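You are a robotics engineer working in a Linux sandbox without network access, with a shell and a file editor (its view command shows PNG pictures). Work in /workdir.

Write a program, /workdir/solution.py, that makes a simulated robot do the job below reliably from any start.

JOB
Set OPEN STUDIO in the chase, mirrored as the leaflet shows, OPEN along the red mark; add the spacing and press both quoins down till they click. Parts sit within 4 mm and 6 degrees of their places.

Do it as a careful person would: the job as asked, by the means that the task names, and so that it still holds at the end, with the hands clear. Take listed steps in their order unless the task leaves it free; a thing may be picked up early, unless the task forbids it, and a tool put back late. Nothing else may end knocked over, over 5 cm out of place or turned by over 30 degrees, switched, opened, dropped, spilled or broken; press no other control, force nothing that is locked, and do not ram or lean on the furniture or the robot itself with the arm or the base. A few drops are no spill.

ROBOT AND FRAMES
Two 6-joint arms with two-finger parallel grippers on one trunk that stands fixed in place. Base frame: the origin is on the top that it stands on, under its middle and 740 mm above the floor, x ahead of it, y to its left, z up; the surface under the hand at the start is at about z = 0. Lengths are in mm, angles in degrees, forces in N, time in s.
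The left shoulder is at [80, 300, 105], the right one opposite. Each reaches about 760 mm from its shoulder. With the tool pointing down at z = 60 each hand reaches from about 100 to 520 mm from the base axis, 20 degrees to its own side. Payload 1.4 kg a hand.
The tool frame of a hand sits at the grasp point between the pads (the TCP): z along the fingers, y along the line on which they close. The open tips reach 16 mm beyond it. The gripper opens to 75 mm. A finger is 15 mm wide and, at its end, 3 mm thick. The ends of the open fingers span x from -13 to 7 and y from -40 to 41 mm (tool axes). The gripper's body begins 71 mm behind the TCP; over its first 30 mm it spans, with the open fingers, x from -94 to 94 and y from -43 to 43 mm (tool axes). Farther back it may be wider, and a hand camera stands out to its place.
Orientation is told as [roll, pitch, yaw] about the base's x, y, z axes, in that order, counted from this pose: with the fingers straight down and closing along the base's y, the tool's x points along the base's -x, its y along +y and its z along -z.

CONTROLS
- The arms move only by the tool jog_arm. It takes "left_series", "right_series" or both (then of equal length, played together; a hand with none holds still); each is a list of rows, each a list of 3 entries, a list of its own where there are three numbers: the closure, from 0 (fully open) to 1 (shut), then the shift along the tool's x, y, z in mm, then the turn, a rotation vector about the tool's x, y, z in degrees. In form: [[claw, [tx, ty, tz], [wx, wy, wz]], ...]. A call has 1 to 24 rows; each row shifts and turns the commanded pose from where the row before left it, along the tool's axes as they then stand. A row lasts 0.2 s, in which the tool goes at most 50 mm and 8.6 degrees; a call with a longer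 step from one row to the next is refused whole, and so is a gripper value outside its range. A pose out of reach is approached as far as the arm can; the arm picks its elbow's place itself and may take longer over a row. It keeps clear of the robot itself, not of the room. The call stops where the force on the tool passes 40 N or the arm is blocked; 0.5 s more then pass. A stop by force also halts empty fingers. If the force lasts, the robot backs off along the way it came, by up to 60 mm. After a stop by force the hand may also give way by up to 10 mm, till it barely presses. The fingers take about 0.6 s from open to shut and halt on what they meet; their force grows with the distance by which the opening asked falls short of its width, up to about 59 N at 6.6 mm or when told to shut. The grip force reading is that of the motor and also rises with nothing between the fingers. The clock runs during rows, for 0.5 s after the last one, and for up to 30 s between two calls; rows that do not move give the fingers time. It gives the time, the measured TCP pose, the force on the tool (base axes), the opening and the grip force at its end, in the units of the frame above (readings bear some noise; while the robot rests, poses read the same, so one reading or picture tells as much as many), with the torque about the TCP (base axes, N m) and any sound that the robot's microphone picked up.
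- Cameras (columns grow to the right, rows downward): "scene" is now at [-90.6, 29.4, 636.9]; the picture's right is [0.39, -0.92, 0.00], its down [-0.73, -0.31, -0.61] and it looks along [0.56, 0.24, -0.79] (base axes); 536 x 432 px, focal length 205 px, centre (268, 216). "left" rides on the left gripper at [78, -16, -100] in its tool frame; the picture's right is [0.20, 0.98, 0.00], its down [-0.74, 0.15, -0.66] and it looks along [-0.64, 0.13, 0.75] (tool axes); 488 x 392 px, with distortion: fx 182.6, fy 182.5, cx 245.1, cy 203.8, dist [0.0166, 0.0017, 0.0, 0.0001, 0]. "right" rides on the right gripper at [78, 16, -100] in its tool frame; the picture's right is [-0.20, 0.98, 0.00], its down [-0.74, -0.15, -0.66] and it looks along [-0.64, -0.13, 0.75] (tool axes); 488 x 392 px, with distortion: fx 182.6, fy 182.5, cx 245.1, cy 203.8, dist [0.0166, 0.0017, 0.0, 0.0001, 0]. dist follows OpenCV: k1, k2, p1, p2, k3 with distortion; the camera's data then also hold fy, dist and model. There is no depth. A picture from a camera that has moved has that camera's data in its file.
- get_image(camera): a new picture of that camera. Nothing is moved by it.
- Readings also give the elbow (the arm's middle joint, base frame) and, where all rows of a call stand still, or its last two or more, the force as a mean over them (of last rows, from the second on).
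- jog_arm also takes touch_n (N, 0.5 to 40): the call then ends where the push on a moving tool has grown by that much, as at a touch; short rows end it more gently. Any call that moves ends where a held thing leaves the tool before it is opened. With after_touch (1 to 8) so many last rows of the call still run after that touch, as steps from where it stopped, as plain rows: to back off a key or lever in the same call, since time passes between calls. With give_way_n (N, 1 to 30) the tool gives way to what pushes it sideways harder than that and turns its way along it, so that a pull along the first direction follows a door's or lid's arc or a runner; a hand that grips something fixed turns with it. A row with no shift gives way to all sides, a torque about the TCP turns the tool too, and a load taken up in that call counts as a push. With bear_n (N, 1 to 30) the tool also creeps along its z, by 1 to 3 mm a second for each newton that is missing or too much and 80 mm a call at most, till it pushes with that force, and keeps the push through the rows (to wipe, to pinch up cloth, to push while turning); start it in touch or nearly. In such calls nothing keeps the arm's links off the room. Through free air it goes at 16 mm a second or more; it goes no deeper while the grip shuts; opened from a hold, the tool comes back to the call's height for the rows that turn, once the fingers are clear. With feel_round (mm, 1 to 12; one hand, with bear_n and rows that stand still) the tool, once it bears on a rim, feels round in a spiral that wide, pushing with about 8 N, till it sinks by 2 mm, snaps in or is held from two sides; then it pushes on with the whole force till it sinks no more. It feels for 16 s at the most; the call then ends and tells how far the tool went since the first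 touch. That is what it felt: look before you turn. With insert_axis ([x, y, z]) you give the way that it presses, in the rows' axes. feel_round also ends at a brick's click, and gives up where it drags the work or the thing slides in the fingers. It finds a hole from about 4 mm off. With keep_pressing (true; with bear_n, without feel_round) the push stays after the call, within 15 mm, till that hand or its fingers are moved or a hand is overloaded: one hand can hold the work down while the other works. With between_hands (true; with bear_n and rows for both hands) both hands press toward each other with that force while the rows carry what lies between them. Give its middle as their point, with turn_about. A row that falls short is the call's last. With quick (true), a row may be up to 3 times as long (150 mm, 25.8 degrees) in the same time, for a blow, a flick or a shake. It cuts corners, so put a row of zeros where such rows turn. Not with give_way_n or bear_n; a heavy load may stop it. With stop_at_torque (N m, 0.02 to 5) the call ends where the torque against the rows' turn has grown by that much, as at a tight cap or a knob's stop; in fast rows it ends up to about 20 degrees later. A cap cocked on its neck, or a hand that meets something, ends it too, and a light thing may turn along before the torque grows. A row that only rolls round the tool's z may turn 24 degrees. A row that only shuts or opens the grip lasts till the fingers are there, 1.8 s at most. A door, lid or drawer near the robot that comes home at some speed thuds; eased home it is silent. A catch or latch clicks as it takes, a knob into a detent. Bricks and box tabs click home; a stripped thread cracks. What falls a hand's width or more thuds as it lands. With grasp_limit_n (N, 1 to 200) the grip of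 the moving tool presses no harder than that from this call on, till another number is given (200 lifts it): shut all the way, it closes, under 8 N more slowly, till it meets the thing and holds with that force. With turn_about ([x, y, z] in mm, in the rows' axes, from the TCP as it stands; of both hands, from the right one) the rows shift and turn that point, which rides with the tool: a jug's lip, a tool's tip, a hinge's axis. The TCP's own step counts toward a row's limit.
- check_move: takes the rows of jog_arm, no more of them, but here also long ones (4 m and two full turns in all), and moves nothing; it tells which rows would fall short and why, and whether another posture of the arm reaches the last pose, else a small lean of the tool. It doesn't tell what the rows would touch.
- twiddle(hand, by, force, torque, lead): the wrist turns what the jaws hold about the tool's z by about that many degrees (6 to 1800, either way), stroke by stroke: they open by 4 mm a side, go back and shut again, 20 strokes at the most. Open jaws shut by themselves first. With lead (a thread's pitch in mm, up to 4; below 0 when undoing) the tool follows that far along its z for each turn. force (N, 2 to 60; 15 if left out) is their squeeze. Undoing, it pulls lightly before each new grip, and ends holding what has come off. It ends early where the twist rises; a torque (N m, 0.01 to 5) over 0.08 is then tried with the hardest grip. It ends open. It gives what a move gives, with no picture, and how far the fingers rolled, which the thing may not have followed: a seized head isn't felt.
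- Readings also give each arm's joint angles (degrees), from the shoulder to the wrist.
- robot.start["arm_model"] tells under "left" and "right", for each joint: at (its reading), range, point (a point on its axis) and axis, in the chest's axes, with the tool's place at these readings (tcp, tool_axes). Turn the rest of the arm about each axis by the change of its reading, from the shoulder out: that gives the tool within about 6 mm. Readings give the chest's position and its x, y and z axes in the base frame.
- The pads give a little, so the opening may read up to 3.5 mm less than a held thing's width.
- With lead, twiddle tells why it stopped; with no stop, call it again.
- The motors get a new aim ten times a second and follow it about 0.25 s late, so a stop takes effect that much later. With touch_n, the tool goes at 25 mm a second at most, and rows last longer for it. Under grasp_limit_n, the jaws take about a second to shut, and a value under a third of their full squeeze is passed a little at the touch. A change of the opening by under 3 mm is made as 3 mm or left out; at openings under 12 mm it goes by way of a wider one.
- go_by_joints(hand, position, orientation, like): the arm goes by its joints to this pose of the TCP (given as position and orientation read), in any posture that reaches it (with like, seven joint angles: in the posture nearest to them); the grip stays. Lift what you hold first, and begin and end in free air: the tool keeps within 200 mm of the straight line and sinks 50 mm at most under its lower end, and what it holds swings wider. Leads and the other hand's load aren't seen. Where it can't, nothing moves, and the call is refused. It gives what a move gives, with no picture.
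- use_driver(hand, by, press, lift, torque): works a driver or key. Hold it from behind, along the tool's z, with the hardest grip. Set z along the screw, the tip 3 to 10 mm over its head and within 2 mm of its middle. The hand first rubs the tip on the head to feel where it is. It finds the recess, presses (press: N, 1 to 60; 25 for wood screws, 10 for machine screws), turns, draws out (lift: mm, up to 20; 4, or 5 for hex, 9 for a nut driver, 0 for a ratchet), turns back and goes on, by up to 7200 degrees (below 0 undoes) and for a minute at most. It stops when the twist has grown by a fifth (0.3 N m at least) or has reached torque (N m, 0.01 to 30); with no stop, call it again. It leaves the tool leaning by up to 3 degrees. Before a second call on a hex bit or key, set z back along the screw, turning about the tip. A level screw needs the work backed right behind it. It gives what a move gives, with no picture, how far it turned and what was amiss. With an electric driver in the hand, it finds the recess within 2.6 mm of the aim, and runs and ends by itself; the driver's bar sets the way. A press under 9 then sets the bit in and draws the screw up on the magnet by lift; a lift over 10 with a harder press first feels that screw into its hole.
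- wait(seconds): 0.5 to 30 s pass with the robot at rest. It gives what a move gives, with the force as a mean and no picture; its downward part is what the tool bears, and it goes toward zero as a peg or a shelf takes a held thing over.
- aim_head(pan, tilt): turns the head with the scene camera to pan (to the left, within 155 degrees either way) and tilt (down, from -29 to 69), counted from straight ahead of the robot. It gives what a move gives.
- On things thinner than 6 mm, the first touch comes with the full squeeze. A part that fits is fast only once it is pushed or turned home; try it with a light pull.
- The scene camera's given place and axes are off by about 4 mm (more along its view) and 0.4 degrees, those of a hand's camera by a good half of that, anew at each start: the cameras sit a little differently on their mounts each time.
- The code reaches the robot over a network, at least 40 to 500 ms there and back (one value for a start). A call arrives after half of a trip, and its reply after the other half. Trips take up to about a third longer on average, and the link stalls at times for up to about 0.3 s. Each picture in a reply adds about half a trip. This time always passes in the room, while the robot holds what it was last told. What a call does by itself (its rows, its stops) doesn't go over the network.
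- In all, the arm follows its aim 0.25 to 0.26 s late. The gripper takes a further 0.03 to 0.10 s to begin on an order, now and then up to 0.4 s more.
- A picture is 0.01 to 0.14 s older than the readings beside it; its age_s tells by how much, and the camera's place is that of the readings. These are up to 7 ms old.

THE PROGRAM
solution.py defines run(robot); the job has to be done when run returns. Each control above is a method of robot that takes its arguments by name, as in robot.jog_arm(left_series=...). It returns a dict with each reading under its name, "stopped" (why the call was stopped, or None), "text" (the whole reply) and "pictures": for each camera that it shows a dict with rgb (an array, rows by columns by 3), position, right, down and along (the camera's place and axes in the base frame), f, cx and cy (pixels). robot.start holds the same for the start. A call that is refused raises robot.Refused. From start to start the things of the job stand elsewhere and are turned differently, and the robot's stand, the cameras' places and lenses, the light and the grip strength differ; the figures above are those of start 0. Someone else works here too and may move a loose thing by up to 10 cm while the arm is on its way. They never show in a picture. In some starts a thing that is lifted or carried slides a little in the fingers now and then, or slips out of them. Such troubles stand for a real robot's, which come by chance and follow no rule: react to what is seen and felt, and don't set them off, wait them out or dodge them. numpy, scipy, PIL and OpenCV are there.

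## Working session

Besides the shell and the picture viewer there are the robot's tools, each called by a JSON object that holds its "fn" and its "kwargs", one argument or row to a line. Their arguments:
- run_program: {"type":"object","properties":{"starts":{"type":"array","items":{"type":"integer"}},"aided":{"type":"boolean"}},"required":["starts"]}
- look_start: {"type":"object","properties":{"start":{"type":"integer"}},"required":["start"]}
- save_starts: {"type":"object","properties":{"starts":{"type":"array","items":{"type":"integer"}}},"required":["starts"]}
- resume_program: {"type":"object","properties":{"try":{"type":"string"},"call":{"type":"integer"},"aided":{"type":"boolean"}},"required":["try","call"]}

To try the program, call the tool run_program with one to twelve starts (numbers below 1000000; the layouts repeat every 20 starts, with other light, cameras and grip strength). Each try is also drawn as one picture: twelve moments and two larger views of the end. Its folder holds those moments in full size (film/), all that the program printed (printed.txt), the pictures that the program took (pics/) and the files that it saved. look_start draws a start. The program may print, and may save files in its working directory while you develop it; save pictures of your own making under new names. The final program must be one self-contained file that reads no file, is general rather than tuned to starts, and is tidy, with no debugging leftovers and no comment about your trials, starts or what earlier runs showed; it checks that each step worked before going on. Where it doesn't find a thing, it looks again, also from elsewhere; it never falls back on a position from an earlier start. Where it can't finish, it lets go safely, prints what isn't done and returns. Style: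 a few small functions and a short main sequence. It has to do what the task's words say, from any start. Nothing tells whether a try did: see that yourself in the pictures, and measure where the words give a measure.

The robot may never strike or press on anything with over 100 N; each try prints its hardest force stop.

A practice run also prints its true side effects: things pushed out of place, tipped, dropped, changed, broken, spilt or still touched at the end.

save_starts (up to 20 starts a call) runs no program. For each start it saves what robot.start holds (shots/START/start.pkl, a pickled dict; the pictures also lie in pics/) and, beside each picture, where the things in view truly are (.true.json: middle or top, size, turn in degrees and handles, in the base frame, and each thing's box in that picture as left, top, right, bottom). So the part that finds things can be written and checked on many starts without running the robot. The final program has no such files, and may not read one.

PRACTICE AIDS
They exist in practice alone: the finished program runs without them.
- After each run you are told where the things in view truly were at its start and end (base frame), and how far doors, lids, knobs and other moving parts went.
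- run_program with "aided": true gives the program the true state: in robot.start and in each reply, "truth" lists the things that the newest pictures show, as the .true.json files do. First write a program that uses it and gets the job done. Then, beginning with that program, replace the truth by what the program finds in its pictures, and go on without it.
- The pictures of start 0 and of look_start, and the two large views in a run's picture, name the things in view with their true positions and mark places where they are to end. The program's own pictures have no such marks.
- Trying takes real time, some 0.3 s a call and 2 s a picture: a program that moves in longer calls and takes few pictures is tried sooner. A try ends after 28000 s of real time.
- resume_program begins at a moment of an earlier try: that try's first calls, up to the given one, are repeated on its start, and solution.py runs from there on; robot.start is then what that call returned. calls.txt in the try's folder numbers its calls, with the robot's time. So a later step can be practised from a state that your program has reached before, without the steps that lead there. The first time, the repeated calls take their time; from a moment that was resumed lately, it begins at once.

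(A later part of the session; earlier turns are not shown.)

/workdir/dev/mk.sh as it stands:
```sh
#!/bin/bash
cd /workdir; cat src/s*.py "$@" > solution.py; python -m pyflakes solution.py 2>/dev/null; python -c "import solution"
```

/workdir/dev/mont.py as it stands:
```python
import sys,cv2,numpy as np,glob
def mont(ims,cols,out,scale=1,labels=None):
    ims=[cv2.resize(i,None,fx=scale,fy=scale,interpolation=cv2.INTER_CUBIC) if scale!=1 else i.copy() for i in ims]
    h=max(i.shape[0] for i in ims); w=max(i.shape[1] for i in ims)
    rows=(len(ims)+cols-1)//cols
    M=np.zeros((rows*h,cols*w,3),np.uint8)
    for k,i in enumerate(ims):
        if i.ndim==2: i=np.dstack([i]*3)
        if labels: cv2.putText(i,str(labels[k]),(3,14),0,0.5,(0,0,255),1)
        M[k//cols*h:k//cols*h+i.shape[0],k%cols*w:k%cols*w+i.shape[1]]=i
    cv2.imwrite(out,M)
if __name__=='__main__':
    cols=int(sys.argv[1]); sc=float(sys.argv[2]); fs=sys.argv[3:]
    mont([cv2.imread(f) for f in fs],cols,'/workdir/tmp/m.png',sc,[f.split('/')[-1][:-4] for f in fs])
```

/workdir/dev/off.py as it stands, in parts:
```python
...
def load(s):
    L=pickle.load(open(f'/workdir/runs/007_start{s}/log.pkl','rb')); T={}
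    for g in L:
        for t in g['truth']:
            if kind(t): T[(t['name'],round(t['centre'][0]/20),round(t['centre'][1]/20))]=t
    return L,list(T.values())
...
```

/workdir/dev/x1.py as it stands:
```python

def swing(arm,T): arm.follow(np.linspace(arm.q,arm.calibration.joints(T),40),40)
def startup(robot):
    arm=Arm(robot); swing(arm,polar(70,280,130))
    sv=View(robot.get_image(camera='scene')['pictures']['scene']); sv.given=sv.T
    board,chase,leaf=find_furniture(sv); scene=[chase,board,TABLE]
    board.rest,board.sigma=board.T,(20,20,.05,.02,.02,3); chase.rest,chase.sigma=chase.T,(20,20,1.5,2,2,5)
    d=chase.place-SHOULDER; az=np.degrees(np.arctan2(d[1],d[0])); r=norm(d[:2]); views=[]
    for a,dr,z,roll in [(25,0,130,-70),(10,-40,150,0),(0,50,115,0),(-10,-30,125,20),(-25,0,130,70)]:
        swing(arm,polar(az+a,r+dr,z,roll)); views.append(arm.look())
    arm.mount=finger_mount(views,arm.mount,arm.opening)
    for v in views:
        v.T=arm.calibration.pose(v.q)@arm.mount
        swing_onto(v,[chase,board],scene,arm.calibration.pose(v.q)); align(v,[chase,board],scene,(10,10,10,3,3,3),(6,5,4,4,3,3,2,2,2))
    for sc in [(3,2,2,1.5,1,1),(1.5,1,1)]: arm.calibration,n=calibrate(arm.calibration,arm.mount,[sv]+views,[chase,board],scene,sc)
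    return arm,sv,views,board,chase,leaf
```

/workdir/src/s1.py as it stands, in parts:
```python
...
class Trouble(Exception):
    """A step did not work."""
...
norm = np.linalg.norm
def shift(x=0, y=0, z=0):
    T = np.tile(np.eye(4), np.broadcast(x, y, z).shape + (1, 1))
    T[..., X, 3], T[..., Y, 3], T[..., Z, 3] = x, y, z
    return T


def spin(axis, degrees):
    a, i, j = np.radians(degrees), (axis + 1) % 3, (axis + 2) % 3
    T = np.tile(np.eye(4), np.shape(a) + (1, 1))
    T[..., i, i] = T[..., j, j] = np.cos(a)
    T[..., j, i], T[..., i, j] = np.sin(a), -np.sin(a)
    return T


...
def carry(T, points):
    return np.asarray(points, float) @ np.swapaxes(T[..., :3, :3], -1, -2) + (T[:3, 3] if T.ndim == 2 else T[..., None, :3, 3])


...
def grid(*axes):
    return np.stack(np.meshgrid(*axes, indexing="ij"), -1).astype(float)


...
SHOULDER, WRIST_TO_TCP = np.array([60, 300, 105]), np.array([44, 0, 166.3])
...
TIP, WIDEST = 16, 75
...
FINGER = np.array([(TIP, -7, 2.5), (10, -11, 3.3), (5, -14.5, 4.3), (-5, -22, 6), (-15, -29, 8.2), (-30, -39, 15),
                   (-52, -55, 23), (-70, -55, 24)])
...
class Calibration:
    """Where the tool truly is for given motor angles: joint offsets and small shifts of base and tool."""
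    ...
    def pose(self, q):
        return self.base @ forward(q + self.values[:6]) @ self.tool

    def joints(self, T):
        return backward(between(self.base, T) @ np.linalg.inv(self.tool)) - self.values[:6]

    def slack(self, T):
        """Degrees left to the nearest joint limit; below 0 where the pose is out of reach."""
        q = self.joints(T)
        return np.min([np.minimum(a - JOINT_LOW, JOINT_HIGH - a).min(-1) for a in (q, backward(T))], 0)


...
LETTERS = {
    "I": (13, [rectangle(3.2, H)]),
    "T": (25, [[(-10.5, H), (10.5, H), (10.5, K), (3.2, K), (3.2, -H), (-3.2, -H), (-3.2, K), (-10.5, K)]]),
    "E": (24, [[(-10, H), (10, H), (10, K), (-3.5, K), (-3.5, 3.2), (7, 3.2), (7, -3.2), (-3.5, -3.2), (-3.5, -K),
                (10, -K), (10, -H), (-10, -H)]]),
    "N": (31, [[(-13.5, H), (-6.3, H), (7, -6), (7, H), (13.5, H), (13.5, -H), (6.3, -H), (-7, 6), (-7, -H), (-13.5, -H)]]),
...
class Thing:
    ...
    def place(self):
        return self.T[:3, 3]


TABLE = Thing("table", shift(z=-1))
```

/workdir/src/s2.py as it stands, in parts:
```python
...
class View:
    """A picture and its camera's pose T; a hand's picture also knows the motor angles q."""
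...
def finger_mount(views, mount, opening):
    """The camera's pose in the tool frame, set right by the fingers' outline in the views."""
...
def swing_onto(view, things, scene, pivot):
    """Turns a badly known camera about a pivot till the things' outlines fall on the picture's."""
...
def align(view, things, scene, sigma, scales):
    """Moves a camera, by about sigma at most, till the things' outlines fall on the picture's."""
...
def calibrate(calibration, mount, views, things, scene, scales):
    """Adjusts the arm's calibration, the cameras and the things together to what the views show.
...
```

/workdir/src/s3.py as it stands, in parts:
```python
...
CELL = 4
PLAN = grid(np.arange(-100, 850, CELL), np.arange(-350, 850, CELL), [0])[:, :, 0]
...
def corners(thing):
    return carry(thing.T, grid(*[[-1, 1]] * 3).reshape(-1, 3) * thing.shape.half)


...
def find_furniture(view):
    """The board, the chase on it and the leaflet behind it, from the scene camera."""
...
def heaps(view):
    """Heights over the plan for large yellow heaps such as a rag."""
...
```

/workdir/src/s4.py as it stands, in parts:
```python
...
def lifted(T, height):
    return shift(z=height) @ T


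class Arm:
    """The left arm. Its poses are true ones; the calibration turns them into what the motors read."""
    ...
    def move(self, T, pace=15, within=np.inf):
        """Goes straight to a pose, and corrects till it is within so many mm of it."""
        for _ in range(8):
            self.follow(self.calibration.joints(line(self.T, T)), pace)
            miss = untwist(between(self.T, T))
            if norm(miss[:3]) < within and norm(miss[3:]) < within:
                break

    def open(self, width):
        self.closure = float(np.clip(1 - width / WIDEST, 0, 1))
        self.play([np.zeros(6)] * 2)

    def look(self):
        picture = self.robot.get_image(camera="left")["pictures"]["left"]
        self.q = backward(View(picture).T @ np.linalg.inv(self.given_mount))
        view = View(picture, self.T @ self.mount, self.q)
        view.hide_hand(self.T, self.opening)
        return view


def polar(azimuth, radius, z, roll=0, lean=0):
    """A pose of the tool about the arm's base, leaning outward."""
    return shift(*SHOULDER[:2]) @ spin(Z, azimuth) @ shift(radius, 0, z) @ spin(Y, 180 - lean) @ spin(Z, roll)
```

```bash
cd /workdir; cat > tmp/t.py <<'E'
exec(open('/workdir/dev/off.py').read())
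cal=Calibration()
for tilt_ in (45,-45):
  print('pitch',tilt_)
  for r in (180,240,300,360,420,500,560,620):
    o=''
    for d in range(-180,180,20):
        T=shift(60+r,300,25)@spin(Z,d)@spin(Y,180+tilt_)
        o+='%4d'%min(cal.slack(T),cal.slack(lifted(T,40)))
    print(r,o)
T=polar(55,280,110)@spin(X,-55)@spin(Z,90); print(cal.joints(T))
T=polar(55,280,110)@spin(X,55)@spin(Z,90); print(cal.joints(T))
E
python tmp/t.py
```

```text
pitch 45
180  -65 -11   0  13  17  10   3  -1  -4  -5  -4  -1   3  10  17  13   0 -11
240  -65 -28   3  20  21   9   0  -8 -12 -14 -12  -8   0   9  21  20   3 -28
300  -65 -36  -5  24  23   6  -7 -18 -25 -28 -25 -18  -7   6  23  24  -5 -36
360  -65 -40 -12  16  22   0 -19 -42 -44 -45 -44 -42 -19   0  22  16 -12 -40
420  -65 -42 -17  11  17 -11 -36 -41 -43 -44 -43 -41 -36 -11  17  11 -17 -42
500  -65 -44 -20   6   3 -25 -34 -39 -42 -43 -42 -39 -34 -25   3   6 -20 -44
560  -65 -45 -22   4  -8 -23 -32 -38 -41 -42 -41 -38 -32 -23  -8   4 -22 -45
620  -65 -45 -24  -8  -8 -21 -31 -37 -41 -42 -41 -37 -31 -21  -8  -8 -24 -45
pitch -45
180  -65 -55 -44 -33 -18   1  15   6   0  -1   0   6  15   1 -18 -33 -44 -55
240  -65 -54 -43 -29 -12   9  23  13   6   3   6  13  23   9 -12 -29 -43 -54
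300  -65 -53 -41 -27  -8  15  34  22  15  13  15  22  34  15  -8 -27 -41 -53
360  -65 -53 -40 -25  -5  19  41  35  27  25  27  35  41  19  -5 -25 -40 -53
420  -65 -53 -47 -41 -10  16  41  49  41  38  41  49  41  16 -10 -41 -47 -53
500  -65 -52 -45 -38 -27   0  35  52  63  60  63  52  35   0 -27 -38 -45 -52
560  -65 -52 -43 -36 -24  -8   9  41  53  57  53  41   9  -8 -24 -36 -43 -52
620  -65 -52 -42 -35 -22  -8  -8  -8  22  28  22  -8  -8  -8 -22 -35 -42 -52
[ 24.8  28.3 102.5  85.9 -45.4  44.3]
[ 75.9  15.2 101.   90.6  49.1 123.1]
```

```bash
cd /workdir; cat > dev/x2.py <<'E'
def run(robot):
    np.set_printoptions(precision=1,suppress=True,linewidth=170)
    arm,sv,views,board,chase,leaf=startup(robot)
    for px,py,op in [(0,48,40),(0,56,40),(0,68,40),(0,-48,40),(0,-56,40),(0,-68,40),(62,0,75),(62,0,10),(74,0,10)]:
        Ts=np.array([shift(200,520,0)@spin(Z,d)@spin(Y,180+py)@spin(X,px) for d in range(0,360,5)])
        sl=np.minimum(arm.calibration.slack(lifted(Ts,90)),arm.calibration.slack(Ts)); T=Ts[sl.argmax()]
        if sl.max()<2: print('no',px,py); continue
        swing(arm,polar(58,280,130,arm.calibration.joints(T)[5])); arm.open(op); swing(arm,lifted(T,90)); z=65; arm.move(lifted(T,z),within=2); out=[]
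        while z>-25:
            z-=4; arm.move(lifted(T,z)); out.append((arm.T[2,3],arm.reply['left_wrist_force'][2]))
            if arm.T[2,3]-z>3.5: break
        print(px,py,op,'up in tool',arm.T[2,:3]*100,np.array(out[-3:]).T.ravel(),arm.reply['left_moment'])
        robot.get_image(camera='scene')
        arm.move(lifted(T,90))
    swing(arm,polar(55,280,130))
E
dev/mk.sh dev/x1.py dev/x2.py
```

```text
(no output)
```

{"fn": "run_program", "kwargs": {
  "starts": [4],
  "aided": true
}}

```text
start 4: the program ran to its end; ended at 324 s after 176 calls; force stops 0; side effects: none; picture: runs/011_start4/film.png
truly, at the start (base frame, mm): type chase middle [301.0, 210.0, 17.0], turned 149.0 degrees; blank spacing block middle [554.0, 433.0, 18.0], turned -56.0 degrees; letter o block middle [378.0, 5.0, 21.0], turned 130.0 degrees; letter p block middle [458.0, 285.0, 21.0], turned -115.0 degrees; letter e block middle [484.0, 357.0, 21.0], turned 49.0 degrees; letter n block middle [248.0, -99.0, 21.0], turned -173.0 degrees; blank spacing block middle [343.0, 457.0, 9.0], turned -174.0 degrees; letter s block middle [401.0, 354.0, 21.0], turned -179.0 degrees; letter t block middle [458.0, 96.0, 21.0], turned -16.0 degrees; letter u block middle [540.0, 302.0, 21.0], turned -135.0 degrees; letter d block middle [494.0, 483.0, 21.0], turned 79.0 degrees; letter i block middle [636.0, 316.0, 21.0], turned 3.0 degrees; letter o block middle [484.0, 578.0, 12.0], turned 47.0 degrees; pale wooden reglet middle [213.0, 13.0, 18.0], turned -135.0 degrees; blue furniture bar middle [183.0, 43.0, 18.0], turned -135.0 degrees; long quoin middle [152.0, 73.0, 20.0], turned -135.0 degrees
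truly, at the end (base frame, mm): type chase middle [301.0, 210.0, 17.0], turned 149.0 degrees; blank spacing block middle [554.0, 433.0, 18.0], turned -56.0 degrees; letter o block middle [378.0, 5.0, 21.0], turned 130.0 degrees; letter p block middle [458.0, 285.0, 21.0], turned -115.0 degrees; letter e block middle [484.0, 357.0, 21.0], turned 49.0 degrees; letter n block middle [248.0, -99.0, 21.0], turned -173.0 degrees; blank spacing block middle [343.0, 457.0, 9.0], turned -174.0 degrees; letter s block middle [401.0, 354.0, 21.0], turned -179.0 degrees; letter t block middle [458.0, 96.0, 21.0], turned -16.0 degrees; letter u block middle [540.0, 302.0, 21.0], turned -135.0 degrees; letter d block middle [494.0, 483.0, 21.0], turned 79.0 degrees; letter i block middle [636.0, 316.0, 21.0], turned 3.0 degrees; letter o block middle [484.0, 578.0, 12.0], turned 47.0 degrees; pale wooden reglet middle [213.0, 13.0, 18.0], turned -135.0 degrees; blue furniture bar middle [183.0, 43.0, 18.0], turned -135.0 degrees; long quoin middle [152.0, 73.0, 20.0], turned -135.0 degrees
0 48 40 up in tool [ 74.7   0.2 -66.5] [21.4 17.9 17.3  0.6  0.9  7.3] [-0.16, 0.55, -0.2]
0 56 40 up in tool [ 83.   -0.1 -55.8] [53.  49.1 48.9  1.2 -1.2  5.3] [-0.47, -0.23, 0.02]
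0 68 40 up in tool [ 93.1   1.7 -36.5] [50.3 48.4 47.4  2.1  4.1  9.1] [-0.15, 0.99, -0.38]
0 -48 40 up in tool [-75.6  -0.2 -65.4] [16.6 15.4 15.   0.4  3.2  7.2] [-0.13, 0.09, -0.06]
0 -56 40 up in tool [-82.9   0.1 -55.9] [24.6 23.  22.9  1.1  6.  11. ] [-1.3, -0.96, -0.23]
0 -68 40 up in tool [-93.3  -0.6 -35.9] [11.5 11.6 10.5  0.4  1.1  5. ] [-0.11, 0.04, -0.13]
62 0 75 up in tool [  1.  -89.  -45.5] [46.5 44.4 43.7  1.   2.8  6.6] [-0.04, 0.19, 0.01]
62 0 10 up in tool [  1.5 -88.9 -45.7] [16.1 15.6 14.7  2.   1.9  4.5] [-0.03, 0.11, 0.0]
74 0 10 up in tool [  2.8 -96.5 -26.1] [16.9 14.  14.3  0.2  3.   1.2] [-0.05, 0.03, 0.02]
```

```bash
cd /workdir; python - <<'E'
import cv2,glob,sys
sys.path.insert(0,'dev')
from mont import mont
fs=sorted(glob.glob('runs/011_start4/pics/*_scene.png'))[2:]
mont([cv2.imread(f)[110:290,110:290] for f in fs],5,'tmp/m.png',1.7,[f[-13:-10] for f in fs])
E
```

```text
(no output)
```

View /workdir/tmp/m.png

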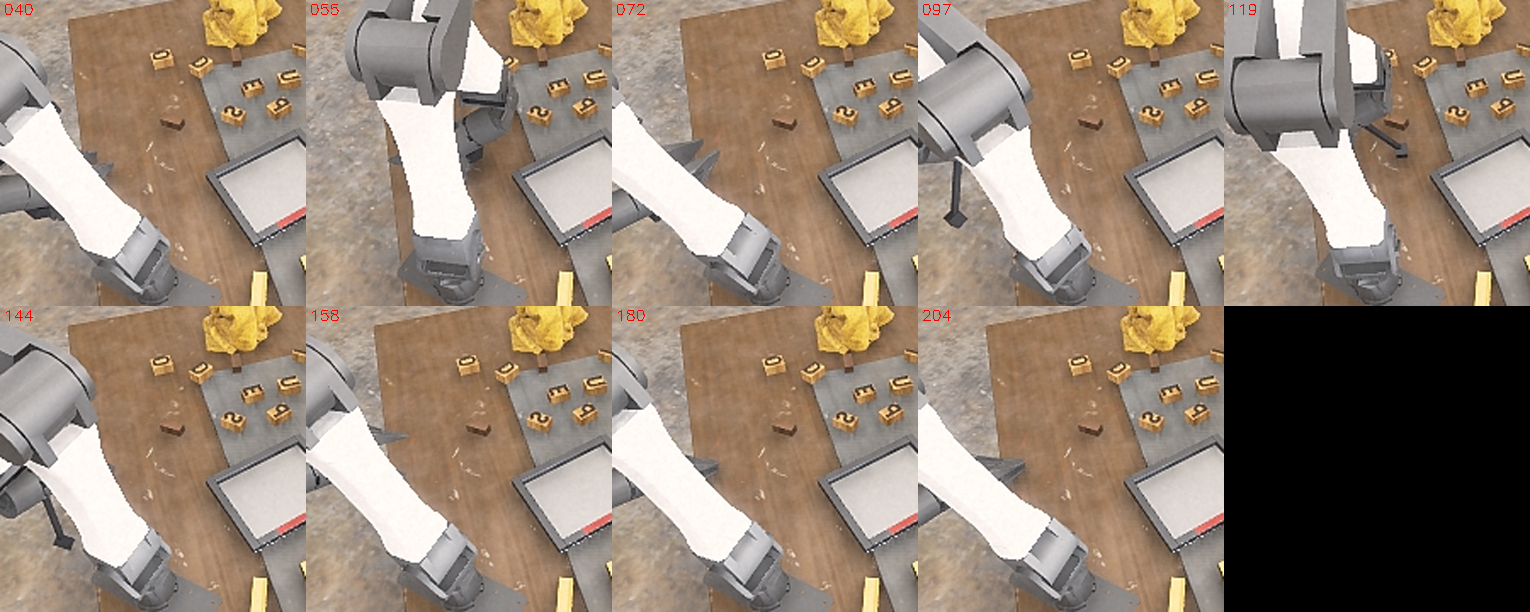

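```bash
cd /workdir; cat > dev/x2.py <<'E'
def run(robot):
    np.set_printoptions(precision=1,suppress=True,linewidth=170)
    arm,sv,views,board,chase,leaf=startup(robot)
    for px,py,op in [(0,38,40),(0,44,40),(0,50,40),(0,60,40),(0,-50,40),(0,-62,40),(62,0,10),(72,0,10)]:
        Ts=np.array([shift(x,y,0)@spin(Z,d)@spin(Y,180+py)@spin(X,px) for d in range(0,360,5) for x in range(150,420,20) for y in range(380,700,20)])
        P=carry(Ts,[(0,0,0),(0,0,-70),(0,0,-140),(0,0,-210)])[...,:2]; v=(P-(361,177))@(-.707,.707)
        ok=((v>190)&(v<345)).all(1)&(norm(P-(343,457),axis=2)>80).all(1)&(norm(P-(484,578),axis=2)>90).all(1)&(norm(P-(60,300),axis=2)>150).all(1)
        sl=np.minimum(arm.calibration.slack(lifted(Ts,90)),arm.calibration.slack(Ts))*ok; T=Ts[sl.argmax()]
        if sl.max()<2: print('no',px,py); continue
        swing(arm,polar(50,280,130,arm.calibration.joints(T)[5])); arm.open(op); swing(arm,lifted(T,90)); z=70; arm.move(lifted(T,z),within=2); out=[]
        while z>-25:
            z-=4; arm.move(lifted(T,z)); out.append((arm.T[2,3],arm.reply['left_wrist_force'][2]))
            if arm.T[2,3]-z>4.5: break
        print(px,py,op,T[:2,3],'up in tool',arm.T[2,:3]*100,np.array(out[-3:]).T.ravel(),arm.reply['left_moment'])
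        arm.move(lifted(T,90))
    swing(arm,polar(55,280,130))
E
dev/mk.sh dev/x1.py dev/x2.py
```

```text
(no output)
```

{"fn": "run_program", "kwargs": {
  "starts": [4],
  "aided": true
}}

```text
start 4: the program ran to its end; ended at 276 s after 152 calls; force stops 0; side effects: none; picture: runs/012_start4/film.png
truly, at the start (base frame, mm): type chase middle [301.0, 210.0, 17.0], turned 149.0 degrees; blank spacing block middle [554.0, 433.0, 18.0], turned -56.0 degrees; letter o block middle [378.0, 5.0, 21.0], turned 130.0 degrees; letter p block middle [458.0, 285.0, 21.0], turned -115.0 degrees; letter e block middle [484.0, 357.0, 21.0], turned 49.0 degrees; letter n block middle [248.0, -99.0, 21.0], turned -173.0 degrees; blank spacing block middle [343.0, 457.0, 9.0], turned -174.0 degrees; letter s block middle [401.0, 354.0, 21.0], turned -179.0 degrees; letter t block middle [458.0, 96.0, 21.0], turned -16.0 degrees; letter u block middle [540.0, 302.0, 21.0], turned -135.0 degrees; letter d block middle [494.0, 483.0, 21.0], turned 79.0 degrees; letter i block middle [636.0, 316.0, 21.0], turned 3.0 degrees; letter o block middle [484.0, 578.0, 12.0], turned 47.0 degrees; pale wooden reglet middle [213.0, 13.0, 18.0], turned -135.0 degrees; blue furniture bar middle [183.0, 43.0, 18.0], turned -135.0 degrees; long quoin middle [152.0, 73.0, 20.0], turned -135.0 degrees
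truly, at the end (base frame, mm): type chase middle [301.0, 210.0, 17.0], turned 149.0 degrees; blank spacing block middle [554.0, 433.0, 18.0], turned -56.0 degrees; letter o block middle [378.0, 5.0, 21.0], turned 130.0 degrees; letter p block middle [458.0, 285.0, 21.0], turned -115.0 degrees; letter e block middle [484.0, 357.0, 21.0], turned 49.0 degrees; letter n block middle [248.0, -99.0, 21.0], turned -173.0 degrees; blank spacing block middle [343.0, 457.0, 9.0], turned -174.0 degrees; letter s block middle [401.0, 354.0, 21.0], turned -179.0 degrees; letter t block middle [458.0, 96.0, 21.0], turned -16.0 degrees; letter u block middle [540.0, 302.0, 21.0], turned -135.0 degrees; letter d block middle [494.0, 483.0, 21.0], turned 79.0 degrees; letter i block middle [636.0, 316.0, 21.0], turned 3.0 degrees; letter o block middle [484.0, 578.0, 12.0], turned 47.0 degrees; pale wooden reglet middle [213.0, 13.0, 18.0], turned -135.0 degrees; blue furniture bar middle [183.0, 43.0, 18.0], turned -135.0 degrees; long quoin middle [152.0, 73.0, 20.0], turned -135.0 degrees
0 38 40 [230. 500.] up in tool [ 61.9   0.3 -78.5] [17.4 17.2 17.   0.8  3.6 12.5] [-1.23, -0.83, -0.28]
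0 44 40 [290. 380.] up in tool [ 69.5   0.3 -71.9] [30.4 27.8 27.5  0.2  2.7  8.4] [0.68, 0.71, -0.08]
0 50 40 [230. 520.] up in tool [ 77.5   0.2 -63.2] [38.  37.9 39.3  0.1  7.7 15.1] [-1.78, -0.73, -0.66]
0 60 40 [230. 520.] up in tool [ 86.8   0.2 -49.6] [58.1 54.6 54.8  0.6  1.7  7.9] [-0.89, -0.09, -0.3]
0 -50 40 [410. 680.] up in tool [-77.4  -0.2 -63.3] [18.2 17.6 17.4  2.2  3.4  3.2] [-0.03, 0.04, -0.02]
0 -62 40 [410. 680.] up in tool [-88.4  -0.1 -46.8] [40.6 39.5 39.7  0.4  1.1 10.2] [-1.59, 0.92, -0.07]
62 0 10 [410. 640.] up in tool [ -0.4 -89.3 -44.9] [17.6 16.4 16.1  0.7  1.6  2.7] [-0.02, -0.02, -0.06]
72 0 10 [410. 680.] up in tool [  0.1 -95.8 -28.7] [22.  21.2 22.3  0.   2.4  3.6] [-0.24, 0.25, 0.01]
```

```bash
cd /workdir; cat > src/s5.py <<'E'


# ---------------------------------------------------------------- keeping clear of things

def box_points(lo, hi, step):
    """Points along the edges of a box."""
    points = grid(*[np.linspace(a, b, 2 + int((b - a) / step)) for a, b in zip(lo, hi)]).reshape(-1, 3)
    return points[((points == lo) | (points == hi)).sum(1) > 1]


BODY = np.r_[box_points((-92, -45, -52), (7, 45, -51), 12)[::2], box_points((-90, -45, -250), (0, 45, -100), 50),
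             box_points((72, -30, -122), (97, -2, -99), 15)]
HOVER, FAR = 30, 25


def hand_points(inner, outer):
    """Points of the hand, with the room that its fingers take between two openings."""
    levels = np.array([16, 13, 10, 6, 2, -3, -9, -16, -24, -33, -43])
    backs, thicks = (np.interp(-levels, -FINGER[:, 0], FINGER[:, i]) for i in (1, 2))
    return np.r_[BODY, [(x, side * y, z) for z, back, thick in zip(levels, backs, thicks) for side in (-1, 1)
                        for x in np.linspace(back, 6.5, 4) for y in (inner / 2, outer / 2 + thick)]]


def hover(T):
    """The pose from which the tool comes in to T: first along its own axis, then straight down."""
    return lifted(T, HOVER) @ shift(z=-HOVER)


class Bench:
    """What stands where: the furniture, the loose parts, and the parts that are set, by their number in the forme."""

    def __init__(self, robot):
        self.board = self.chase = self.leaflet = None
        self.loose, self.forme, self.heap = [], {}, np.zeros(PLAN.shape[:2])
        right = np.linspace(SHOULDER * (1, -1, 1), robot.start["right_position"], 6)
        self.posts = [(0, 0, 60, 90), (0, 0, 35, 700), (*SHOULDER[:2], 62, 400)] + [(x, y, 100, 420) for x, y, _ in right]

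    def scene(self, but=None):
        return [thing for thing in [*self.loose, *self.forme.values(), self.chase, self.board, TABLE] if thing is not but]

    def room(self, poses, points, but=None):
        """The gap, up to FAR, between any thing and points that ride on each of the poses."""
        P = carry(poses.astype("f"), points).astype("f")
        cells = np.clip((P[..., :2] - PLAN[0, 0, :2]) / CELL + .5, 0, np.array(self.heap.shape) - 1).astype(int)
        gaps = np.minimum(P[..., Z] - self.heap[cells[..., X], cells[..., Y]], FAR)
        for x, y, radius, height in self.posts:
            gaps = np.minimum(gaps, np.maximum(np.hypot(P[..., X] - x, P[..., Y] - y) - radius, P[..., Z] - height))
        gaps = np.minimum(gaps, box_gap(self.leaflet, P, (-216, -7, -160), (216, 60, 152)))
        things = self.scene(but)[:-1]
        low = P[..., Z] < max(corners(thing)[:, Z].max() for thing in things) + FAR
        P, near_gaps = P[low], gaps[low]
        for thing in things:
            near = np.flatnonzero(norm(P - thing.place.astype("f"), axis=1) < thing.shape.radius + FAR)
            for lo, hi, _ in thing.shape.boxes:
                near_gaps[near] = np.minimum(near_gaps[near], box_gap(thing, P[near], lo, np.r_[hi[:2], max(hi[Z], thing.shape.level * (thing.kind in LETTERS))]))
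        gaps[low] = near_gaps
        return gaps.min(-1)


def box_gap(thing, points, lo, hi):
    local = carry(np.linalg.inv(thing.T), points)
    out = np.maximum(lo - local, local - hi)
    return norm(np.maximum(out, 0), axis=-1) + np.minimum(out.max(-1), 0)


def strain(arm, *poses):
    """A cost for poses near the limits of the arm; infinite out of reach."""
    slack = np.min([arm.calibration.slack(T) for T in poses], 0)
    return np.where(slack > 1.5, np.maximum(16 - slack, 0) ** 2 / 100, np.inf)


def travel(arm, bench, T, load=np.zeros((0, 3))):
    """Goes to a pose over everything; load holds the points of a part in the hand."""
    a, b, points = arm.q, arm.calibration.joints(T), np.r_[hand_points(0, arm.opening), load]
    postures = [(15, 85, 78, 0), (25, 62, 72, 0), (-2, 95, 82, 0), (5, 70, 80, 0)]
    over = [[np.r_[q[0], posture, q[5]] for q in (a, b)] for posture in postures]
    best = -np.inf, None, None
    for stops in [[]] + [[(c + d) / 2] for c, d in over] + over:
        stops = [a, *stops, b]
        path = np.concatenate([np.linspace(c, d, 30) for c, d in zip(stops, stops[1:])])
        poses = arm.calibration.pose(path)
        room, tip = bench.room(poses, points), poses[:, :3, 3]
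        wanted = np.min([room[i] - 2 + .1 * norm(tip - tip[i], axis=1) for i in (0, -1)], 0)
        best = max(best, ((room - np.minimum(wanted, FAR - 3)).min(), room.min() - min(room[0], room[-1], 5), path), key=lambda route: route[0])
        if best[0] >= 0:
            break
    if best[1] < -2:
        raise Trouble("no clear way")
    arm.follow(best[2], 30 if len(load) else 40)


def viewpoint(arm, bench, target, distance, before=()):
    """A clear pose from which the hand's camera looks steeply at a point, from another side than the views before."""
    yaw, pitch, roll = grid(range(0, 360, 15), range(-45, 31, 15), range(-30, 31, 15)).reshape(-1, 3).T
    poses = shift(*target) @ spin(Z, yaw) @ spin(Y, 180 + pitch) @ spin(X, roll) @ shift(*-carry(arm.mount, distance * np.array([0, -.36, .93])))
    sight = ((poses @ arm.mount)[:, :3, 3] - target) / distance
    cost = strain(arm, poses) + 8 * (1 - sight[:, Z]) + (pitch ** 2 + roll ** 2) / 2500 + np.abs(arm.calibration.joints(poses) - arm.q).max(1) / 150
    for view in before:
        other = view.T[:3, 3] - target
        cost += 3 * np.exp(-((sight - other / norm(other)) ** 2).sum(1) / .2)
    cost[bench.room(poses, hand_points(0, WIDEST)) < FAR - 1] = np.inf
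    return poses[cost.argmin()] if cost.min() < 8 else None
E
cat > dev/x3.py <<'E'

def find_feet(robot):
    arm, bench = Arm(robot), Bench(robot)
    arm.follow(np.linspace(arm.q, arm.calibration.joints(polar(95, 260, 140)), 40), 40)
    overview = View(robot.get_image(camera="scene")["pictures"]["scene"])
    bench.board, bench.chase, bench.leaflet = find_furniture(overview)
    bench.heap, overview.given = heaps(overview), overview.T
    board, chase = bench.board, bench.chase
    board.rest, board.sigma = board.T, (20, 20, .05, .02, .02, 3)
    chase.rest, chase.sigma = chase.T, (20, 20, 1.5, 2, 2, 5)
    x, y, _ = chase.place - SHOULDER
    views = []
    for turn, out, z, roll in [(25, 0, 130, -70), (10, -40, 150, 0), (0, 40, 115, 0), (-10, -30, 125, 20), (-25, 0, 130, 70)]:
        travel(arm, bench, polar(np.degrees(np.arctan2(y, x)) + turn, np.clip(np.hypot(x, y), 250, 320) + out, z, roll))
        views.append(arm.look())
    arm.mount = finger_mount(views, arm.mount, arm.opening)
    for view in views:
        tool = arm.calibration.pose(view.q)
        view.T = tool @ arm.mount
        swing_onto(view, [chase, board], bench.scene(), tool)
        align(view, [chase, board], bench.scene(), (10, 10, 10, 3, 3, 3), (6, 5, 4, 4, 3, 3, 2, 2, 2))
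    for scales in (3, 2, 2, 1.5, 1, 1), (1.5, 1, 1):
        arm.calibration, n = calibrate(arm.calibration, arm.mount, [overview] + views, [chase, board], bench.scene(), scales)
    bench.board, bench.chase, bench.leaflet = board, chase, find_furniture(overview)[2]
    bench.heap = heaps(overview)
    for row, v in enumerate((90, -60, -210)):
        for u in (-330, -165, 0, 165, 330)[::1 - 2 * (row % 2)]:
            target = carry(board.T, (u, v, 10))
            T = viewpoint(arm, bench, target, 220) if norm(target - SHOULDER) > 170 and norm(target) > 90 else None
            if T is not None:
                travel(arm, bench, T)
                views.append(arm.look())
    return arm, bench, overview, views

class Spy:
    def __init__(self, robot): self.robot, self.log, self.start, self.Refused = robot, [robot.start], robot.start, robot.Refused
    def jog_arm(self, **k):
        self.last = self.robot.jog_arm(**k); return self.last
    def get_image(self, **k):
        g = self.robot.get_image(**k); g.update({k: v for k, v in self.last.items() if k not in g}); self.log.append(g); return g

def run(robot):
    import pickle
    robot = Spy(robot)
    try:
        arm, bench, overview, views = find_feet(robot)
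        print(len(views))
    finally:
        pickle.dump(robot.log, open('log.pkl', 'wb'))
E
cat > tmp/t.py <<'E'
exec(open('/workdir/dev/off.py').read())
cal,mount,sv,views,board,chase=pickle.load(open('tmp/cal0.pkl','rb')); L,T=load(0)
class R: start=L[0]
arm=Arm(R); arm.calibration=cal; bench=Bench(R); bench.board,bench.chase,bench.leaflet=find_furniture(sv); bench.heap=heaps(sv)
print(len(BODY),BODY[:40:6],bench.board.T)
def play(steps,**o): print('   rows',len(steps),end='')
arm.play=play; f=arm.follow
def follow(path,pace): f(path,pace); print(' seg',len(path)//30); arm.q=path[-1]
arm.follow=follow
for row, v in enumerate((90, -60, -210)):
    for u in (-330, -165, 0, 165, 330)[::1 - 2 * (row % 2)]:
        target = carry(bench.board.T, (u, v, 10)); t0=time.time()
        T = viewpoint(arm, bench, target, 220) if norm(target - SHOULDER) > 170 and norm(target) > 90 else None
        if T is None: print(target,None); continue
        print(target,T[:3,3],'cam',(T@mount)[:3,3],cal.joints(T).round(),'%.2f'%(time.time()-t0),end=''); travel(arm,bench,T)
E
python tmp/t.py
```

```text
82 [[ -92.   -45.   -52. ]
 [ -92.    22.5  -52. ]
 [ -70.    45.   -52. ]
 [ -37.    45.   -52. ]
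 [  -4.    45.   -52. ]
 [   7.    11.2  -52. ]
 [ -90.   -45.  -175. ]] [[ -0.7   0.7  -0.  356.1]
 [ -0.7  -0.7  -0.  175. ]
 [ -0.   -0.    1.    4.5]
 [  0.    0.    0.    1. ]]
[652.5 345.9  14.5] [618.9 323.4 112.3] cam [593.3 385.7 223.9] [ -6.  46.  49.  63. -12. 103.] 0.05   rows 24 seg 1
[536.2 228.8  14.5] [502.6 206.2 112.3] cam [477.1 268.6 223.9] [-24.  25.  82.  55. -17.  84.] 0.04   rows 20 seg 1
[420.  111.6  14.5] [398.4  88.9 115.6] cam [424.3 136.2 234.2] [-46.  24.  81.  70. -14.  89.] 0.03   rows 11 seg 1
[303.8  -5.5  14.5] [273.8 -14.4 115.6] cam [319.8  13.6 234.2] [-71.  18.  89.  67. -14.  94.] 0.03   rows 11 seg 1
[ 187.6 -122.6   14.5] [176.8 -98.  116.8] cam [244.1 -37.7 210.7] [-83.  17.  87.  55.  -1.  82.] 0.03   rows 10 seg 1
[ 81.1 -17.   14.5] None
[197.3 100.1  14.5] [195.   96.7 120.2] cam [241.4 164.4 221.5] [-69.  -5. 109.  70.   1.  65.] 0.03   rows 11 seg 1
[313.6 217.3  14.5] [292.  194.6 115.6] cam [317.8 241.8 234.2] [-47.  -9. 118.  66. -14.  88.] 0.03   rows 10 seg 1
[429.8 334.4  14.5] [422.4 303.9 115.6] cam [421.2 357.8 234.3] [-14.  14.  95.  66. -15.  91.] 0.03   rows 11 seg 1
[546.  451.5  14.5] [519.4 421.1 112.3] cam [478.6 474.7 223.9] [  5.  25.  83.  51. -14.  99.] 0.03   rows 10 seg 1
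[439.5 557.2  14.6] [431.7 517.5 112.4] cam [369.5 543.6 223.9] [ 19.  21.  88.  54. -18.  82.] 0.03   rows 11 seg 1
[323.3 440.1  14.5] [324.1 408.7 115.6] cam [309.  460.5 234.3] [  5.  -5. 115.  64. -16.  95.] 0.03   rows 11 seg 1
[207.1 322.9  14.5] [210.5 320.6 120.3] cam [142.8 366.9 221.5] [ -4. -23. 123.  75.  -0.  41.] 0.03   rows 13 seg 1
[ 90.9 205.8  14.5] None
[-25.4  88.7  14.5] [ 36.  127.7  91.4] cam [ 24.2 169.7 214.2] [-54. -24. 145.  56.  42. -46.] 0.03   rows 22 seg 2
```

```bash
cd /workdir; sed -i 's/norm(target) > 90/norm(target) > 130/' dev/x3.py; dev/mk.sh dev/x3.py
```

```text
(no output)
```

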